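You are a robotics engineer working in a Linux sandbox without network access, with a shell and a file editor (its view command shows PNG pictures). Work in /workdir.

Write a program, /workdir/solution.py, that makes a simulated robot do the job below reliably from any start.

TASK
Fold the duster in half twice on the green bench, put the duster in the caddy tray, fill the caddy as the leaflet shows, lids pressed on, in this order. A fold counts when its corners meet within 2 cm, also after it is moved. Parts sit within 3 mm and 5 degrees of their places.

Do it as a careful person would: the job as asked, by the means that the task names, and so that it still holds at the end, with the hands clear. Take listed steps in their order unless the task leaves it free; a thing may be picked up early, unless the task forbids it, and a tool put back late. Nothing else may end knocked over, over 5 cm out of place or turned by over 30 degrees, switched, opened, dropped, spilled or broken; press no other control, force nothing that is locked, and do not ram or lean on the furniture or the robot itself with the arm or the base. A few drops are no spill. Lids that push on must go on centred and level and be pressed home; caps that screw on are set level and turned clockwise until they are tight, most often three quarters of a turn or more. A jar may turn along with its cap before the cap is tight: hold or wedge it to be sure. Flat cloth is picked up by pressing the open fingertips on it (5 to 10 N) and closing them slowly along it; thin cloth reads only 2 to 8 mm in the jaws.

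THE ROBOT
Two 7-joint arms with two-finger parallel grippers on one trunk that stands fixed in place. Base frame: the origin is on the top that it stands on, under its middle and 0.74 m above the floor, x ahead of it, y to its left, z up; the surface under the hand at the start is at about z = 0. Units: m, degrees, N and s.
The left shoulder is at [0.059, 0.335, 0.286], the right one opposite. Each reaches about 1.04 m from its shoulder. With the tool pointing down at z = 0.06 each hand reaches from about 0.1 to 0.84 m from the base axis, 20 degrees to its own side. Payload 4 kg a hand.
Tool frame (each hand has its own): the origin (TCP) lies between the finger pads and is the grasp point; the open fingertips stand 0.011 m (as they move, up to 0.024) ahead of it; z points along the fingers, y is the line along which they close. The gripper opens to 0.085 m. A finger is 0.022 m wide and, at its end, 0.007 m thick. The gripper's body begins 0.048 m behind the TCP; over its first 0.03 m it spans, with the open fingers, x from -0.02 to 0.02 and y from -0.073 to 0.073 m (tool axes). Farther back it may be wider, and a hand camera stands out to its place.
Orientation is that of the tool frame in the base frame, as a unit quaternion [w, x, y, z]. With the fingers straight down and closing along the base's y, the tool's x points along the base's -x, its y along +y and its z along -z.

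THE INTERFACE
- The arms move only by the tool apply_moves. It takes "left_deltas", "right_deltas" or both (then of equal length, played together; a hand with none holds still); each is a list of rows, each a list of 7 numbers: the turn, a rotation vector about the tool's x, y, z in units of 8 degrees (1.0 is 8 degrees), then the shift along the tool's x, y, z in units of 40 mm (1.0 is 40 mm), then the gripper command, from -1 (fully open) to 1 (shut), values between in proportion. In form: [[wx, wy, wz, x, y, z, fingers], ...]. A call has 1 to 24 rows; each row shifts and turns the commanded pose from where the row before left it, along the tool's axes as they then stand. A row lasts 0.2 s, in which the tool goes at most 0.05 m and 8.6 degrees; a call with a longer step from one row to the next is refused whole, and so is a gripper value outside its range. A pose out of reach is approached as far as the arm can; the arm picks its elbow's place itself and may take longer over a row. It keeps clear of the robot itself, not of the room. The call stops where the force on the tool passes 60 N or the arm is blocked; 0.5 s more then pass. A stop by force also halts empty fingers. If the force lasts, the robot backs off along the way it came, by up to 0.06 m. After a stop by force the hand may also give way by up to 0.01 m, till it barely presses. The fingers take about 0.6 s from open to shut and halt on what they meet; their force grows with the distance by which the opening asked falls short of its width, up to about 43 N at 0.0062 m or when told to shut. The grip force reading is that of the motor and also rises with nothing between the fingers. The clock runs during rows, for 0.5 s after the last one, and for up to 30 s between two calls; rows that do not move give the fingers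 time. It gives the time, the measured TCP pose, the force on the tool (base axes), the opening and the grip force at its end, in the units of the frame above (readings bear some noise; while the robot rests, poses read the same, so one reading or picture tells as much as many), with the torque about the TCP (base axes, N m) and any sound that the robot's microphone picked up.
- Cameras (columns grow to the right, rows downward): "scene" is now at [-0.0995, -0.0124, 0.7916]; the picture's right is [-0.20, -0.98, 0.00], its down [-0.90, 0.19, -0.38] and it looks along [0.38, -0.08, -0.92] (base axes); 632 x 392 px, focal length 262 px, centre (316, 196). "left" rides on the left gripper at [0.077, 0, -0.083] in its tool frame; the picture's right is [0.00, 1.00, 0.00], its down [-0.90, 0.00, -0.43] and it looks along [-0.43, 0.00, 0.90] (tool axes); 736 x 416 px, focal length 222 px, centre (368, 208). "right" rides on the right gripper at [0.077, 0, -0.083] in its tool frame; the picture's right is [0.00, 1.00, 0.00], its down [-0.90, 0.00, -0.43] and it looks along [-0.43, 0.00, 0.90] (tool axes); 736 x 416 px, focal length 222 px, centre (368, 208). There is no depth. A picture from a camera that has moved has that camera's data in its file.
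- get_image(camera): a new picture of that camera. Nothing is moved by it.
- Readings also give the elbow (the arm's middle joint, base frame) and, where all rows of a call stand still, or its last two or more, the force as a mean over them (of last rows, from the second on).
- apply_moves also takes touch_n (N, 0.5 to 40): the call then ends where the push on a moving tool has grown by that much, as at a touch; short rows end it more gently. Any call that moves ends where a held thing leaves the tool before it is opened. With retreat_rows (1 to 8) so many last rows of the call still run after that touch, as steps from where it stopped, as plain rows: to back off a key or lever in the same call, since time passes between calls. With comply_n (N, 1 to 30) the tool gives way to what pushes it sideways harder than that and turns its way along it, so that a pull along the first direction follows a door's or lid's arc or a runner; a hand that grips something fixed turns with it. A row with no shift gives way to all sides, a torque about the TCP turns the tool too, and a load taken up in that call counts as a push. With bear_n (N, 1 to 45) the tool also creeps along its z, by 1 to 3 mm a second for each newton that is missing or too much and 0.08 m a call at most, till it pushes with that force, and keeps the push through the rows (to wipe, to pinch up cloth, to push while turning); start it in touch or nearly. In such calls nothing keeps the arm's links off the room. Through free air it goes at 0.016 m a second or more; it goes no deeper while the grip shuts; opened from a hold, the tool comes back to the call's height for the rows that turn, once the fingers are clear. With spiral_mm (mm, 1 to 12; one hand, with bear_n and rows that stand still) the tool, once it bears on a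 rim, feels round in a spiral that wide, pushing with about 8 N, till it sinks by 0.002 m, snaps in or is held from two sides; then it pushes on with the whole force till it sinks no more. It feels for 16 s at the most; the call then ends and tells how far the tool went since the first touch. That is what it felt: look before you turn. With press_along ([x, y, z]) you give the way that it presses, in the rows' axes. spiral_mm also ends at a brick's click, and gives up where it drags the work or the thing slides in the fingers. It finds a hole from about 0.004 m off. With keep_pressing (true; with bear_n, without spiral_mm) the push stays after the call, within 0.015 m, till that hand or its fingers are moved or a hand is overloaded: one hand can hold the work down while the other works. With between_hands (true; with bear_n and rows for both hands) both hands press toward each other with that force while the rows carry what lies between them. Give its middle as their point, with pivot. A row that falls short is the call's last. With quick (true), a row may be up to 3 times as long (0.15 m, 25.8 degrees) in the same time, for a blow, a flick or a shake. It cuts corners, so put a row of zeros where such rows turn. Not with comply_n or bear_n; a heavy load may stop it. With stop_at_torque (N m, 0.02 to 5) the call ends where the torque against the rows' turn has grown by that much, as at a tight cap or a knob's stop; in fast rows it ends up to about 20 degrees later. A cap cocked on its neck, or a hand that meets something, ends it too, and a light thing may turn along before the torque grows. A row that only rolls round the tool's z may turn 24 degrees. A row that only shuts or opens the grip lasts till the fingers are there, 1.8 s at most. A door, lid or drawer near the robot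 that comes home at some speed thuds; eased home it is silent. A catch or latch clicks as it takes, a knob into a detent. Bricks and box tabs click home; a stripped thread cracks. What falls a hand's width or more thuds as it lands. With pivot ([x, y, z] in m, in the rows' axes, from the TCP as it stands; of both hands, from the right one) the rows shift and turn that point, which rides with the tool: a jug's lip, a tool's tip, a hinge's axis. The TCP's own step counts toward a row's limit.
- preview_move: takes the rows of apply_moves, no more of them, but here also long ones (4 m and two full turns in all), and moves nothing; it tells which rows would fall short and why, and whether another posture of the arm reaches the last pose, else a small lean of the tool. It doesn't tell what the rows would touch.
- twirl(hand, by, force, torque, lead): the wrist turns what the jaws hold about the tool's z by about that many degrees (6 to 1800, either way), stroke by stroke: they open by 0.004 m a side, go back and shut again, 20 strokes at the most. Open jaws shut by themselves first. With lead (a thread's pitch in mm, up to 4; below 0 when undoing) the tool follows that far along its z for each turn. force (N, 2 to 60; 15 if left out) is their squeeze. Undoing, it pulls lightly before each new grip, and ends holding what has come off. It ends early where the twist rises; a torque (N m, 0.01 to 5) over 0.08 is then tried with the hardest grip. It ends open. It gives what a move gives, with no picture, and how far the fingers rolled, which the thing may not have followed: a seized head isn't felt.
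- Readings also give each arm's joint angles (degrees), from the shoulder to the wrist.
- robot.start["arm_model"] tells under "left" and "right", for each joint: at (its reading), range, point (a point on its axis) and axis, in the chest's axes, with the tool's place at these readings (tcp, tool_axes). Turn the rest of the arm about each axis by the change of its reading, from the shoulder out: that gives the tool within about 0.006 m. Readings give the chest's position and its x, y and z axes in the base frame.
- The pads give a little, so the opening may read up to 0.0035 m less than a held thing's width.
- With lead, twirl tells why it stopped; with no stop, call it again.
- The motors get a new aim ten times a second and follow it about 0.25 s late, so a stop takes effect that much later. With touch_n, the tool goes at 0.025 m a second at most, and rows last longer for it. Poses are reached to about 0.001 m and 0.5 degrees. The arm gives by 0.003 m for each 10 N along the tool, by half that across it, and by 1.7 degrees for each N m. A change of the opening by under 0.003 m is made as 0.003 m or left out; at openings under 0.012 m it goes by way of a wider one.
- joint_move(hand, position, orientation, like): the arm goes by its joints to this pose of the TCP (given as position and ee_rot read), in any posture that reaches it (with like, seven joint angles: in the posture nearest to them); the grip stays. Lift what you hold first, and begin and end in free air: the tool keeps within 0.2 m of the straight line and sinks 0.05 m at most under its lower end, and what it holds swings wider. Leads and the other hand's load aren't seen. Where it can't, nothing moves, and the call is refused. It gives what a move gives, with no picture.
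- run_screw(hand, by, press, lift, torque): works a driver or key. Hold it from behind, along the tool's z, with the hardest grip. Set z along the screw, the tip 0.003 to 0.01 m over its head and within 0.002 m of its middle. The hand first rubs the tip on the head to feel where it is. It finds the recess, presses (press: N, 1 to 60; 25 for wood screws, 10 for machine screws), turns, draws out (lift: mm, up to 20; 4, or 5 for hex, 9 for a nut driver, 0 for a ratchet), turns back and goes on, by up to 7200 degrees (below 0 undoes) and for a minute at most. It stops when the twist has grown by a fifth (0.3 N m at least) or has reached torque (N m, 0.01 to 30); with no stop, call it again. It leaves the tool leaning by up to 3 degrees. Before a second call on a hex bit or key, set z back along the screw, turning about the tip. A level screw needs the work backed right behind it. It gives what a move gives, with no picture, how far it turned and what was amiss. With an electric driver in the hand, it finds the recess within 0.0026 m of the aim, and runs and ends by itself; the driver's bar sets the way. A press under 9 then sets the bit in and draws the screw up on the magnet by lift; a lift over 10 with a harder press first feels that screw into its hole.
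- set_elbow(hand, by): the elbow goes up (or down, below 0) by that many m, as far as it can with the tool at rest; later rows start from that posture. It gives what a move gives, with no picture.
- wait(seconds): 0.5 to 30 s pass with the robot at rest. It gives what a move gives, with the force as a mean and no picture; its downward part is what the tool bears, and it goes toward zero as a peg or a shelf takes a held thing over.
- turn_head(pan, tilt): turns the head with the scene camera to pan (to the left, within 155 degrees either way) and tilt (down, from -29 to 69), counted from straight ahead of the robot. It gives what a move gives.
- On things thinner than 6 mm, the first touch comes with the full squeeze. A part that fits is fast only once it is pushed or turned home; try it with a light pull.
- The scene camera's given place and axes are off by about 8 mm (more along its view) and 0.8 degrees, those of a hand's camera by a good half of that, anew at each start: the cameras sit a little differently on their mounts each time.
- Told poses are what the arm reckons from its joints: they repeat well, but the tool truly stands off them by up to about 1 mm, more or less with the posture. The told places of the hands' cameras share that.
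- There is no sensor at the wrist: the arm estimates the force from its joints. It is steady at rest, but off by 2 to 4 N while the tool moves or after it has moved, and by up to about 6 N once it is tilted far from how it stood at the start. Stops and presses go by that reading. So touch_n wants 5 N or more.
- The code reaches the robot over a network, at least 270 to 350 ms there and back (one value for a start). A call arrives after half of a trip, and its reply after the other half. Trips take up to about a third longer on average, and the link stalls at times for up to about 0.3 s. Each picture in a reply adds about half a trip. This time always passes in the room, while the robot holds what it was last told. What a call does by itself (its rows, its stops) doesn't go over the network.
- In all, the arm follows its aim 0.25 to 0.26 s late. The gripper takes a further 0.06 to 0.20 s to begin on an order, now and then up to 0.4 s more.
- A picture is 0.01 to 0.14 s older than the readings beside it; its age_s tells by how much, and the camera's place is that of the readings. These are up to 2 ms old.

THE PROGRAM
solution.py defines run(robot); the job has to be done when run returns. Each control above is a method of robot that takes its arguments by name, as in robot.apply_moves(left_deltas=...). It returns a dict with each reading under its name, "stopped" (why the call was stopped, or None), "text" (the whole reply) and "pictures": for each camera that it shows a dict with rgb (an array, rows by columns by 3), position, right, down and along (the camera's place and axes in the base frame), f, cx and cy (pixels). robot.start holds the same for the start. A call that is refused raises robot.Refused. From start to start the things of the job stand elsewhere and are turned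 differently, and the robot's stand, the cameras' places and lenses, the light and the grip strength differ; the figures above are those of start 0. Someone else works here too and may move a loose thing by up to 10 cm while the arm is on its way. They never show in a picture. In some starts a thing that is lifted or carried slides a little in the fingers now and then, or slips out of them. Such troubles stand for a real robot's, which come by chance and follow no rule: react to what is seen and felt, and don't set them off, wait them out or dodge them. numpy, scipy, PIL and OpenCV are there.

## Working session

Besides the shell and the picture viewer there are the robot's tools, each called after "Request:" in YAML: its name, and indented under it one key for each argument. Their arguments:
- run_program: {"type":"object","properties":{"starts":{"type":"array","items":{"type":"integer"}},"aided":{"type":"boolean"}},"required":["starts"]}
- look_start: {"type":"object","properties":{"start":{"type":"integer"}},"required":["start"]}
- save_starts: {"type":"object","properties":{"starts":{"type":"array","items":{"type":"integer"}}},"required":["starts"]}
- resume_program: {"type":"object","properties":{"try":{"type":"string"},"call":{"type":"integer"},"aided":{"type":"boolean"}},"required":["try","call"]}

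Start 0 reads:
time_s: 0.0
left_position: [0.4246, 0.1769, 0.2967]
left_ee_rot: [0.001, -0.001, 1.0, 0.0]
left_wrist_force: [0.0, 0.0, 0.0]
left_ft_torque: [0.0, 0.0, 0.0]
left_grip_width: 0.0851
left_gripper_force: 0.1
left_joint angles: [-7.2, 16.9, -39.4, 92.7, 11.1, 74.3, 146.0]
left_elbow: [0.177, 0.3519, 0.6901]
right_position: [0.3505, -0.1363, 0.3572]
right_ee_rot: [-0.001, 0.0, 1.0, 0.001]
right_wrist_force: [0.0, 0.0, 0.0]
right_ft_torque: [0.0, 0.0, 0.0]
right_grip_width: 0.0851
right_gripper_force: 0.1
right_joint angles: [14.0, 6.1, -21.9, 91.3, 2.2, 83.1, 144.0]
right_elbow: [0.102, -0.3251, 0.704]
chest position: [-0.0002, 0.0001, 0.2858]
chest axes: [[1.0, 0.0004, 0.0], [-0.0004, 1.0, 0.0], [0.0, 0.0, 1.0]]
head pan, tilt: [-11.6, 67.4]
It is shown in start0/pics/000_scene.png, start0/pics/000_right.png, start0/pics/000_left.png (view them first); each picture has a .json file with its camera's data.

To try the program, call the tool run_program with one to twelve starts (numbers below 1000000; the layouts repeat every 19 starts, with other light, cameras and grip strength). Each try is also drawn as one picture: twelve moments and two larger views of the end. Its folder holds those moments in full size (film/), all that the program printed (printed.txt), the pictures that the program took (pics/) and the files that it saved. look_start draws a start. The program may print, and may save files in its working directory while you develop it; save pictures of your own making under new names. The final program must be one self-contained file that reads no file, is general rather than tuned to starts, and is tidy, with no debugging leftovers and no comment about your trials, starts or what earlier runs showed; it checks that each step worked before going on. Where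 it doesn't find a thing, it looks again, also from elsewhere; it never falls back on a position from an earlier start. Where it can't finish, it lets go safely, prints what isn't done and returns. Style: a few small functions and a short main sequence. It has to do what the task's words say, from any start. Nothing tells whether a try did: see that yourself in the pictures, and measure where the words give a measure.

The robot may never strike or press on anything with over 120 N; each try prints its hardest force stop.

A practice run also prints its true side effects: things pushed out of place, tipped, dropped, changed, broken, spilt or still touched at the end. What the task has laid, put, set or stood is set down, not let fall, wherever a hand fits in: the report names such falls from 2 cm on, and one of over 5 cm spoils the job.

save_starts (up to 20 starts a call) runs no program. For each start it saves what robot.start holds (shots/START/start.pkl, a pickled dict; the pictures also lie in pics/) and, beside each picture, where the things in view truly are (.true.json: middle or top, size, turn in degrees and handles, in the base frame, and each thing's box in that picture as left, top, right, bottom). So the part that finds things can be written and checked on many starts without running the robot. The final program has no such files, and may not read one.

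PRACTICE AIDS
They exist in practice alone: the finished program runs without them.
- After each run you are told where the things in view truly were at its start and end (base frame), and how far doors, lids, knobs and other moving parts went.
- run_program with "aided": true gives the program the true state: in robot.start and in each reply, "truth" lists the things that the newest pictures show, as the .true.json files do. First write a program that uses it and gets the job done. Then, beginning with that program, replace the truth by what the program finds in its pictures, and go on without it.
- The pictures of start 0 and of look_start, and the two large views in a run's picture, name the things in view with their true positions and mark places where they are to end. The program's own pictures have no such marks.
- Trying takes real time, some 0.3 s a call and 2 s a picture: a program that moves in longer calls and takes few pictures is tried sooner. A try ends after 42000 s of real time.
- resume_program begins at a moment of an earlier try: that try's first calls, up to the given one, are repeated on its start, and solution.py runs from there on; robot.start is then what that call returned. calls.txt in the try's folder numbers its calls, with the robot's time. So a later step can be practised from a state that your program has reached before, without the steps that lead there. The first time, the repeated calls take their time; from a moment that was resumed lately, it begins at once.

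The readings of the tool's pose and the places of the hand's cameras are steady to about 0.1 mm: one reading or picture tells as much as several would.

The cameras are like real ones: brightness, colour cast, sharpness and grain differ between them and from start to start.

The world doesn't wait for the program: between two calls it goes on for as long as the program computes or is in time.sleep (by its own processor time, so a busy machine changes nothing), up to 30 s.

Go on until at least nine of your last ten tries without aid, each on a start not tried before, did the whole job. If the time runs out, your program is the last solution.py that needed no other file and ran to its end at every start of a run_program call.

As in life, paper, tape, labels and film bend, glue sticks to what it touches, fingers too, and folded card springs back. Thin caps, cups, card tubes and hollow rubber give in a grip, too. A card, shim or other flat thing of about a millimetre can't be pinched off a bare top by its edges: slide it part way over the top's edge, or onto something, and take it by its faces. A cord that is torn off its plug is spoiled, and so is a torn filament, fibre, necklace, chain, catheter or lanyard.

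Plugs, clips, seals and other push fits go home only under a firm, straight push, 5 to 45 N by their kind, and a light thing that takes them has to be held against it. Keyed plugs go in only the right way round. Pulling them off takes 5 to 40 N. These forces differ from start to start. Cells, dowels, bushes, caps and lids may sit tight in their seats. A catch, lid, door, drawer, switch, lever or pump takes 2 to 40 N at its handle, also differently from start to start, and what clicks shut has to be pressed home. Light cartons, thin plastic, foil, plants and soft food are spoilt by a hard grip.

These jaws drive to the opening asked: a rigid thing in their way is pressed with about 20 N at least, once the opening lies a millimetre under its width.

```bash
cd /workdir && ls -laR . | head -50 && cat start0/pics/*.json; nproc; free -g; python3 -c "import cv2, scipy, numpy; print(cv2.__version__, scipy.__version__, numpy.__version__)"
```

```text
.:
total 16
drwxr-xr-x  4 agent agent 4096 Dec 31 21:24 .
drwxr-xr-x 22 root  root  4096 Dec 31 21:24 ..
drwxr-xr-x  2 agent agent 4096 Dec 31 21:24 pics
drwxr-xr-x  3 agent agent 4096 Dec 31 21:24 start0

./pics:
total 8
drwxr-xr-x 2 agent agent 4096 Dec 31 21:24 .
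drwxr-xr-x 4 agent agent 4096 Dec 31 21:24 ..

./start0:
total 12
drwxr-xr-x 3 agent agent 4096 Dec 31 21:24 .
drwxr-xr-x 4 agent agent 4096 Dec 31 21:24 ..
drwxr-xr-x 2 agent agent 4096 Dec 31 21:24 pics

./start0/pics:
total 1368
drwxr-xr-x 2 agent agent   4096 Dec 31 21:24 .
drwxr-xr-x 3 agent agent   4096 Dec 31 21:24 ..
-rw-r--r-- 1 agent agent    195 Jan  1  1970 000_left.json
-rw-r--r-- 1 agent agent 474192 Jan  1  1970 000_left.png
-rw-r--r-- 1 agent agent    194 Jan  1  1970 000_right.json
-rw-r--r-- 1 agent agent 478288 Jan  1  1970 000_right.png
-rw-r--r-- 1 agent agent    201 Jan  1  1970 000_scene.json
-rw-r--r-- 1 agent agent 423835 Jan  1  1970 000_scene.png
{"position": [0.3471, 0.1775, 0.3793], "right": [-0.0019, 1.0, 0.0007], "down": [0.9017, 0.0014, 0.4323], "along": [0.4323, 0.0014, -0.9017], "f": 221.8, "cx": 368.0, "cy": 208.0, "age_s": 0.015}{"position": [0.2729, -0.1352, 0.4408], "right": [-0.0011, 1.0, 0.0018], "down": [0.903, 0.0002, 0.4297], "along": [0.4297, 0.0022, -0.903], "f": 221.8, "cx": 368.0, "cy": 208.0, "age_s": 0.029}{"position": [-0.0995, -0.0124, 0.7916], "right": [-0.2007, -0.9796, 0.0], "down": [-0.9044, 0.1853, -0.3843], "along": [0.3765, -0.0771, -0.9232], "f": 262.1, "cx": 316.0, "cy": 196.0, "age_s": 0.038}2
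               total        used        free      shared  buff/cache   available
Mem:               3           0           3           0           0           3
Swap:              0           0           0
4.12.0 1.16.1 2.3.5
```

View /workdir/start0/pics/000_scene.png

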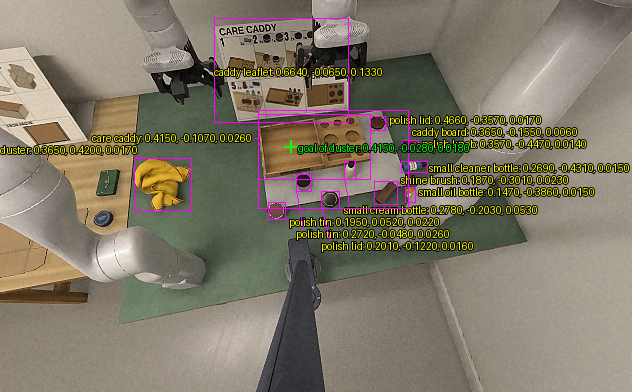

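View /workdir/start0/pics/000_right.png

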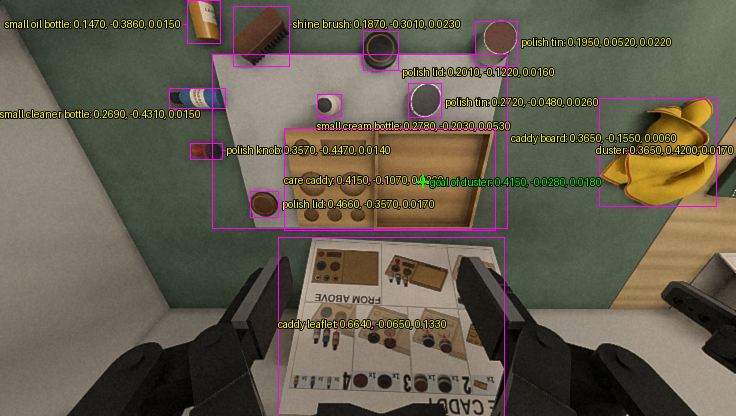

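View /workdir/start0/pics/000_left.png

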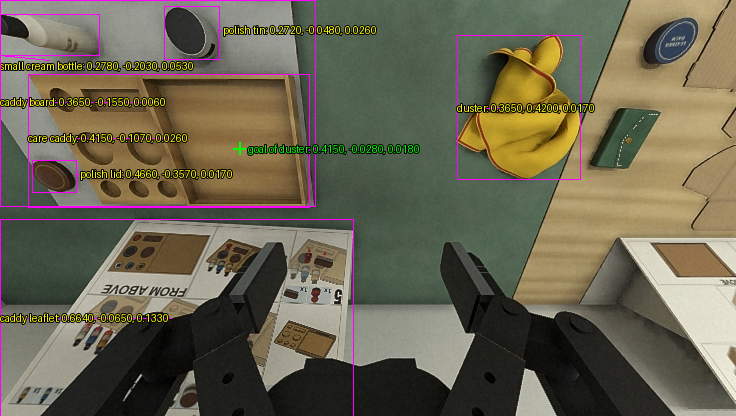

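Request:
save_starts:
  starts: [0,1,2,3,4,5,6,7,8,9,10,11,12,13,14,15,16,17,18]

```text
shots/0: start.pkl, pics/000_scene.true.json, pics/000_right.true.json, pics/000_left.true.json
shots/1: start.pkl, pics/000_scene.true.json, pics/000_right.true.json, pics/000_left.true.json
shots/2: start.pkl, pics/000_scene.true.json, pics/000_right.true.json, pics/000_left.true.json
shots/3: start.pkl, pics/000_scene.true.json, pics/000_right.true.json, pics/000_left.true.json
shots/4: start.pkl, pics/000_scene.true.json, pics/000_right.true.json, pics/000_left.true.json
shots/5: start.pkl, pics/000_scene.true.json, pics/000_right.true.json, pics/000_left.true.json
shots/6: start.pkl, pics/000_scene.true.json, pics/000_right.true.json, pics/000_left.true.json
shots/7: start.pkl, pics/000_scene.true.json, pics/000_right.true.json, pics/000_left.true.json
shots/8: start.pkl, pics/000_scene.true.json, pics/000_right.true.json, pics/000_left.true.json
shots/9: start.pkl, pics/000_scene.true.json, pics/000_right.true.json, pics/000_left.true.json
shots/10: start.pkl, pics/000_scene.true.json, pics/000_right.true.json, pics/000_left.true.json
shots/11: start.pkl, pics/000_scene.true.json, pics/000_right.true.json, pics/000_left.true.json
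shots/12: start.pkl, pics/000_scene.true.json, pics/000_right.true.json, pics/000_left.true.json
shots/13: start.pkl, pics/000_scene.true.json, pics/000_right.true.json, pics/000_left.true.json
shots/14: start.pkl, pics/000_scene.true.json, pics/000_right.true.json, pics/000_left.true.json
shots/15: start.pkl, pics/000_scene.true.json, pics/000_right.true.json, pics/000_left.true.json
shots/16: start.pkl, pics/000_scene.true.json, pics/000_right.true.json, pics/000_left.true.json
shots/17: start.pkl, pics/000_scene.true.json, pics/000_right.true.json, pics/000_left.true.json
shots/18: start.pkl, pics/000_scene.true.json, pics/000_right.true.json, pics/000_left.true.json
```

```bash
cd /workdir && ls -R shots/0; cat shots/0/pics/000_scene.true.json; python3 -c "
import pickle
d=pickle.load(open('shots/0/start.pkl','rb'))
for k,v in d.items():
    if k!='pictures': print(k, v)
for k,v in d['pictures'].items(): print(k,{a:(b if a!='rgb' else b.shape) for a,b in v.items()})
"; pip list 2>/dev/null
```

```text
shots/0:
pics
start.pkl

shots/0/pics:
000_left.json
000_left.png
000_left.true.json
000_right.json
000_right.png
000_right.true.json
000_scene.json
000_scene.png
000_scene.true.json
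{"time_s": 0.0, "things": [{"name": "duster", "centre": [0.365, 0.42, 0.017], "corners": [[0.29, 0.347, 0.012], [0.409, 0.327, 0.001], [0.47, 0.46, 0.011], [0.268, 0.432, 0.014]], "top_z": 0.056, "own_corners": [[0.29, 0.347, 0.012], [0.268, 0.432, 0.014], [0.429, 0.43, 0.001], [0.409, 0.327, 0.001]], "lies_open": 0.25, "box": [134, 158, 191, 211]}, {"name": "green bench", "top": [0.375, -0.085, 0.0], "size": [1.21, 0.83], "yaw": 90.0}, {"name": "caddy tray", "top": [0.415, -0.028, 0.018], "size": [0.19, 0.184], "yaw": 90.0}, {"name": "small oil bottle", "centre": [0.147, -0.386, 0.015], "size": [0.03, 0.03, 0.082], "yaw": -90.0, "tilt": 90, "foot_top_z": [-0.002, 0.032], "box": [405, 187, 415, 202]}, {"name": "small cleaner bottle", "centre": [0.269, -0.431, 0.015], "size": [0.03, 0.03, 0.082], "yaw": 180.0, "tilt": 90, "foot_top_z": [-0.002, 0.032], "box": [401, 161, 427, 172]}, {"name": "small cream bottle", "centre": [0.278, -0.203, 0.053], "size": [0.03, 0.03, 0.082], "yaw": 119.0, "tilt": 0, "foot_top_z": [0.012, 0.094], "box": [344, 160, 355, 179]}, {"name": "polish tin", "centre": [0.195, 0.052, 0.022], "size": [0.05, 0.05, 0.027], "yaw": -177.0, "tilt": 24, "foot_top_z": [-0.001, 0.045], "box": [268, 202, 285, 219]}, {"name": "polish tin", "centre": [0.272, -0.048, 0.026], "size": [0.05, 0.05, 0.027], "yaw": 83.0, "tilt": 0, "foot_top_z": [0.012, 0.039], "box": [296, 174, 311, 191]}, {"name": "shine brush", "centre": [0.187, -0.301, 0.023], "size": [0.08, 0.028, 0.031], "yaw": 127.0, "tilt": 15, "foot_top_z": [-0.001, 0.047], "box": [374, 181, 397, 204]}, {"name": "polish knob", "centre": [0.357, -0.447, 0.014], "size": [0.03, 0.03, 0.046], "yaw": -37.0, "tilt": 97, "foot_top_z": [-0.006, 0.033], "box": [402, 140, 418, 149]}, {"name": "polish lid", "centre": [0.466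, -0.357, 0.017], "size": [0.055, 0.055, 0.01], "yaw": 21.0, "tilt": 0, "foot_top_z": [0.012, 0.022], "box": [370, 116, 385, 130]}, {"name": "polish lid", "centre": [0.201, -0.122, 0.016], "size": [0.055, 0.055, 0.01], "yaw": -10.0, "tilt": 24, "foot_top_z": [-0.002, 0.033], "box": [321, 191, 339, 208]}, {"name": "care caddy", "centre": [0.415, -0.107, 0.026], "size": [0.36, 0.196, 0.028], "yaw": -90.0, "tilt": 0, "foot_top_z": [0.012, 0.04], "box": [258, 114, 370, 179]}, {"name": "caddy board", "centre": [0.365, -0.155, 0.006], "size": [0.47, 0.32, 0.012], "yaw": -90.0, "tilt": 0, "foot_top_z": [0.0, 0.012], "box": [258, 110, 408, 208]}, {"name": "caddy leaflet", "centre": [0.664, -0.065, 0.133], "size": [0.42, 0.193, 0.265], "yaw": -93.0, "tilt": 0, "foot_top_z": [0.0, 0.265], "box": [214, 18, 348, 122]}]}stopped None
text time_s: 0.0
left_position: [0.4246, 0.1769, 0.2967]
left_ee_rot: [0.001, -0.001, 1.0, 0.0]
left_wrist_force: [0.0, 0.0, 0.0]
left_ft_torque: [0.0, 0.0, 0.0]
left_grip_width: 0.0851
left_gripper_force: 0.1
left_joint angles: [-7.2, 16.9, -39.4, 92.7, 11.1, 74.3, 146.0]
left_elbow: [0.177, 0.3519, 0.6901]
right_position: [0.3505, -0.1363, 0.3572]
right_ee_rot: [-0.001, 0.0, 1.0, 0.001]
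right_wrist_force: [0.0, 0.0, 0.0]
right_ft_torque: [0.0, 0.0, 0.0]
right_grip_width: 0.0851
right_gripper_force: 0.1
right_joint angles: [14.0, 6.1, -21.9, 91.3, 2.2, 83.1, 144.0]
right_elbow: [0.102, -0.3251, 0.704]
chest position: [-0.0002, 0.0001, 0.2858]
chest axes: [[1.0, 0.0004, 0.0], [-0.0004, 1.0, 0.0], [0.0, 0.0, 1.0]]
head pan, tilt: [-11.6, 67.4]
time_s 0.0
left_position [0.4246, 0.1769, 0.2967]
left_ee_rot [0.001, -0.001, 1.0, 0.0]
left_wrist_force [0.0, 0.0, 0.0]
left_ft_torque [0.0, 0.0, 0.0]
left_grip_width 0.0851
left_gripper_force 0.1
left_joint angles [-7.2, 16.9, -39.4, 92.7, 11.1, 74.3, 146.0]
left_elbow [0.177, 0.3519, 0.6901]
right_position [0.3505, -0.1363, 0.3572]
right_ee_rot [-0.001, 0.0, 1.0, 0.001]
right_wrist_force [0.0, 0.0, 0.0]
right_ft_torque [0.0, 0.0, 0.0]
right_grip_width 0.0851
right_gripper_force 0.1
right_joint angles [14.0, 6.1, -21.9, 91.3, 2.2, 83.1, 144.0]
right_elbow [0.102, -0.3251, 0.704]
chest position [-0.0002, 0.0001, 0.2858]
chest axes [[1.0, 0.0004, 0.0], [-0.0004, 1.0, 0.0], [0.0, 0.0, 1.0]]
head pan, tilt [-11.6, 67.4]
arm_model {'left': {'at': [-7.18, 16.9, -39.38, 92.66, 11.09, 74.34, 145.96], 'range': [[-175.0, 175.0], [-126.0, 126.0], [-175.0, 175.0], [2.0, 145.0], [-175.0, 175.0], [-117.0, 117.0], [-175.0, 175.0]], 'point': [[0.06, 0.33, -0.1283], [0.0593, 0.3353, 0.0], [0.1192, 0.3493, 0.2013], [0.1767, 0.3516, 0.4038], [0.34, 0.2341, 0.3489], [0.4245, 0.1769, 0.3204], [0.4246, 0.1768, 0.153]], 'axis': [[0.0, 0.0, -1.0], [-0.1251, 0.9922, 0.0], [0.2885, 0.0364, 0.9568], [0.5056, 0.8428, -0.1845], [0.7989, -0.538, -0.269], [0.5588, 0.8293, 0.0009], [0.0013, 0.0002, -1.0]], 'slides': [False, False, False, False, False, False, False], 'tcp': [0.4248, 0.1768, 0.0109], 'tool_axes': [[-1.0, -0.0011, -0.0013], [-0.0011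, 1.0, 0.0002], [0.0013, 0.0002, -1.0]]}, 'right': {'at': [13.96, 6.08, -21.89, 91.28, 2.18, 83.12, 144.0], 'range': [[-175.0, 175.0], [-126.0, 126.0], [-175.0, 175.0], [2.0, 145.0], [-175.0, 175.0], [-117.0, 117.0], [-175.0, 175.0]], 'point': [[0.06, -0.33, -0.1283], [0.0613, -0.3352, 0.0], [0.0845, -0.336, 0.2092], [0.1024, -0.3255, 0.4187], [0.266, -0.1986, 0.3938], [0.3509, -0.1367, 0.3811], [0.3506, -0.1364, 0.2136]], 'axis': [[0.0, 0.0, 1.0], [-0.2413, 0.9704, 0.0], [-0.1028, -0.0256, -0.9944], [-0.5837, 0.811, 0.0395], [-0.8029, -0.5838, 0.1205], [-0.5879, 0.8089, 0.0017], [0.0016, -0.0009, 1.0]], 'slides': [False, False, False, False, False, False, False], 'tcp': [0.3503, -0.1362, 0.0716], 'tool_axes': [[-1.0, -0.0002, 0.0016], [-0.0002, 1.0, 0.0009], [-0.0016, 0.0009, -1.0]]}}
scene {'position': array([-0.0995, -0.0124,  0.7916]), 'right': array([-0.2007, -0.9796,  0.    ]), 'down': array([-0.9044,  0.1853, -0.3843]), 'along': array([ 0.3765, -0.0771, -0.9232]), 'f': 262.1, 'cx': 316.0, 'cy': 196.0, 'age_s': 0.038, 'rgb': (392, 632, 3)}
right {'position': array([ 0.2729, -0.1352,  0.4408]), 'right': array([-0.0011,  1.    ,  0.0018]), 'down': array([9.030e-01, 2.000e-04, 4.297e-01]), 'along': array([ 0.4297,  0.0022, -0.903 ]), 'f': 221.8, 'cx': 368.0, 'cy': 208.0, 'age_s': 0.029, 'rgb': (416, 736, 3)}
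left {'position': array([0.3471, 0.1775, 0.3793]), 'right': array([-1.9e-03,  1.0e+00,  7.0e-04]), 'down': array([0.9017, 0.0014, 0.4323]), 'along': array([ 0.4323,  0.0014, -0.9017]), 'f': 221.8, 'cx': 368.0, 'cy': 208.0, 'age_s': 0.015, 'rgb': (416, 736, 3)}
```

```bash
cd /workdir && python3 -c "
import pickle, json, numpy as np, cv2
ims=[]
for s in range(19):
    d=pickle.load(open(f'shots/{s}/start.pkl','rb'))
    im=d['pictures']['scene']['rgb'][:,:,::-1].copy()
    cv2.putText(im,str(s),(10,30),0,1,(0,0,255),2)
    ims.append(im)
ims.append(ims[0]*0)
import os
os.makedirs('v',exist_ok=True)
for k in range(0,20,6):
    g=ims[k:k+6]
    while len(g)<6: g.append(ims[0]*0)
    cv2.imwrite(f'v/sc{k}.png',np.vstack([np.hstack(g[i:i+2]) for i in (0,2,4)]))
for s in range(19):
    T={}
    print('START',s)
    seen=set()
    for c in ['scene','left','right']:
        for t in json.load(open(f'shots/{s}/pics/000_{c}.true.json'))['things']:
            key=(t['name'],str(t.get('centre')))
            if key in seen: continue
            seen.add(key)
            if s<4: print('  ',t['name'],t.get('centre',t.get('top')),t.get('size'),t.get('yaw'),t.get('tilt'),t.get('lies_open',''))
"
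```

```text
START 0
   duster [0.365, 0.42, 0.017] None None None 0.25
   green bench [0.375, -0.085, 0.0] [1.21, 0.83] 90.0 None 
   caddy tray [0.415, -0.028, 0.018] [0.19, 0.184] 90.0 None 
   small oil bottle [0.147, -0.386, 0.015] [0.03, 0.03, 0.082] -90.0 90 
   small cleaner bottle [0.269, -0.431, 0.015] [0.03, 0.03, 0.082] 180.0 90 
   small cream bottle [0.278, -0.203, 0.053] [0.03, 0.03, 0.082] 119.0 0 
   polish tin [0.195, 0.052, 0.022] [0.05, 0.05, 0.027] -177.0 24 
   polish tin [0.272, -0.048, 0.026] [0.05, 0.05, 0.027] 83.0 0 
   shine brush [0.187, -0.301, 0.023] [0.08, 0.028, 0.031] 127.0 15 
   polish knob [0.357, -0.447, 0.014] [0.03, 0.03, 0.046] -37.0 97 
   polish lid [0.466, -0.357, 0.017] [0.055, 0.055, 0.01] 21.0 0 
   polish lid [0.201, -0.122, 0.016] [0.055, 0.055, 0.01] -10.0 24 
   care caddy [0.415, -0.107, 0.026] [0.36, 0.196, 0.028] -90.0 0 
   caddy board [0.365, -0.155, 0.006] [0.47, 0.32, 0.012] -90.0 0 
   caddy leaflet [0.664, -0.065, 0.133] [0.42, 0.193, 0.265] -93.0 0 
START 1
   duster [0.391, 0.361, 0.022] None None None 0.2
   green bench [0.325, -0.135, 0.0] [1.21, 0.83] 90.0 None 
   caddy tray [0.365, -0.078, 0.018] [0.19, 0.184] 90.0 None 
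   small oil bottle [0.414, -0.489, 0.015] [0.03, 0.03, 0.082] 2.0 90 
   small cleaner bottle [0.264, -0.383, 0.053] [0.03, 0.03, 0.082] -104.0 0 
   small cream bottle [0.31, -0.395, 0.053] [0.03, 0.03, 0.082] -90.0 0 
   polish tin [0.184, 0.043, 0.021] [0.05, 0.05, 0.027] -31.0 22 
   polish tin [0.175, -0.051, 0.026] [0.05, 0.05, 0.027] -46.0 0 
   shine brush [0.185, -0.407, 0.028] [0.08, 0.028, 0.031] -102.0 0 
   polish knob [0.26, -0.432, 0.035] [0.03, 0.03, 0.046] 76.0 0 
   polish lid [0.192, -0.315, 0.017] [0.055, 0.055, 0.01] -172.0 0 
   polish lid [0.178, -0.169, 0.017] [0.055, 0.055, 0.01] -65.0 0 
   caddy leaflet [0.593, -0.259, 0.133] [0.42, 0.193, 0.265] -90.0 0 
   care caddy [0.365, -0.157, 0.026] [0.36, 0.196, 0.028] -90.0 0 
   caddy board [0.315, -0.205, 0.006] [0.47, 0.32, 0.012] -90.0 0 
START 2
   duster [0.385, 0.302, 0.017] None None None 0.25
   green bench [0.375, -0.185, 0.0] [1.21, 0.83] 90.0 None 
   caddy tray [0.415, -0.128, 0.018] [0.19, 0.184] 90.0 None 
   small oil bottle [0.335, -0.545, 0.015] [0.03, 0.03, 0.082] -1.0 90 
   small cleaner bottle [0.305, -0.423, 0.053] [0.03, 0.03, 0.082] 77.0 0 
   small cream bottle [0.383, -0.432, 0.053] [0.03, 0.03, 0.082] -52.0 0 
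   polish tin [0.213, -0.021, 0.026] [0.05, 0.05, 0.027] -177.0 0 
   polish tin [0.192, -0.111, 0.021] [0.05, 0.05, 0.027] 115.0 21 
   shine brush [0.234, -0.507, 0.023] [0.08, 0.028, 0.031] 149.0 16 
   polish knob [0.413, -0.547, 0.014] [0.03, 0.03, 0.046] -157.0 97 
   polish lid [0.26, -0.311, 0.017] [0.055, 0.055, 0.01] -22.0 0 
   polish lid [0.225, -0.192, 0.017] [0.055, 0.055, 0.01] -95.0 0 
   care caddy [0.415, -0.207, 0.026] [0.36, 0.196, 0.028] -90.0 0 
   caddy board [0.365, -0.255, 0.006] [0.47, 0.32, 0.012] -90.0 0 
   caddy leaflet [0.648, -0.245, 0.133] [0.42, 0.193, 0.265] -89.0 0 
START 3
   duster [0.337, 0.361, 0.019] None None None 0.23
   green bench [0.325, -0.135, 0.0] [1.21, 0.83] 90.0 None 
   caddy tray [0.365, -0.078, 0.018] [0.19, 0.184] 90.0 None 
   small oil bottle [0.47, -0.489, 0.015] [0.03, 0.03, 0.082] 2.0 90 
   small cleaner bottle [0.212, -0.481, 0.015] [0.03, 0.03, 0.082] 0.0 90 
   small cream bottle [0.443, -0.368, 0.053] [0.03, 0.03, 0.082] 72.0 0 
   polish tin [0.2, -0.01, 0.026] [0.05, 0.05, 0.027] -90.0 0 
   polish tin [0.171, -0.096, 0.026] [0.05, 0.05, 0.027] 12.0 0 
   shine brush [0.178, -0.351, 0.028] [0.08, 0.028, 0.031] -77.0 0 
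   polish knob [0.381, -0.396, 0.035] [0.03, 0.03, 0.046] -117.0 0 
   polish lid [0.2, -0.267, 0.017] [0.055, 0.055, 0.01] 90.0 0 
   polish lid [0.166, -0.17, 0.017] [0.055, 0.055, 0.01] 173.0 0 
   care caddy [0.365, -0.157, 0.026] [0.36, 0.196, 0.028] -90.0 0 
   caddy board [0.315, -0.205, 0.006] [0.47, 0.32, 0.012] -90.0 0 
   caddy leaflet [0.616, -0.127, 0.133] [0.42, 0.193, 0.265] -89.0 0 
START 4
START 5
START 6
START 7
START 8
START 9
START 10
START 11
START 12
START 13
START 14
START 15
START 16
START 17
START 18
```

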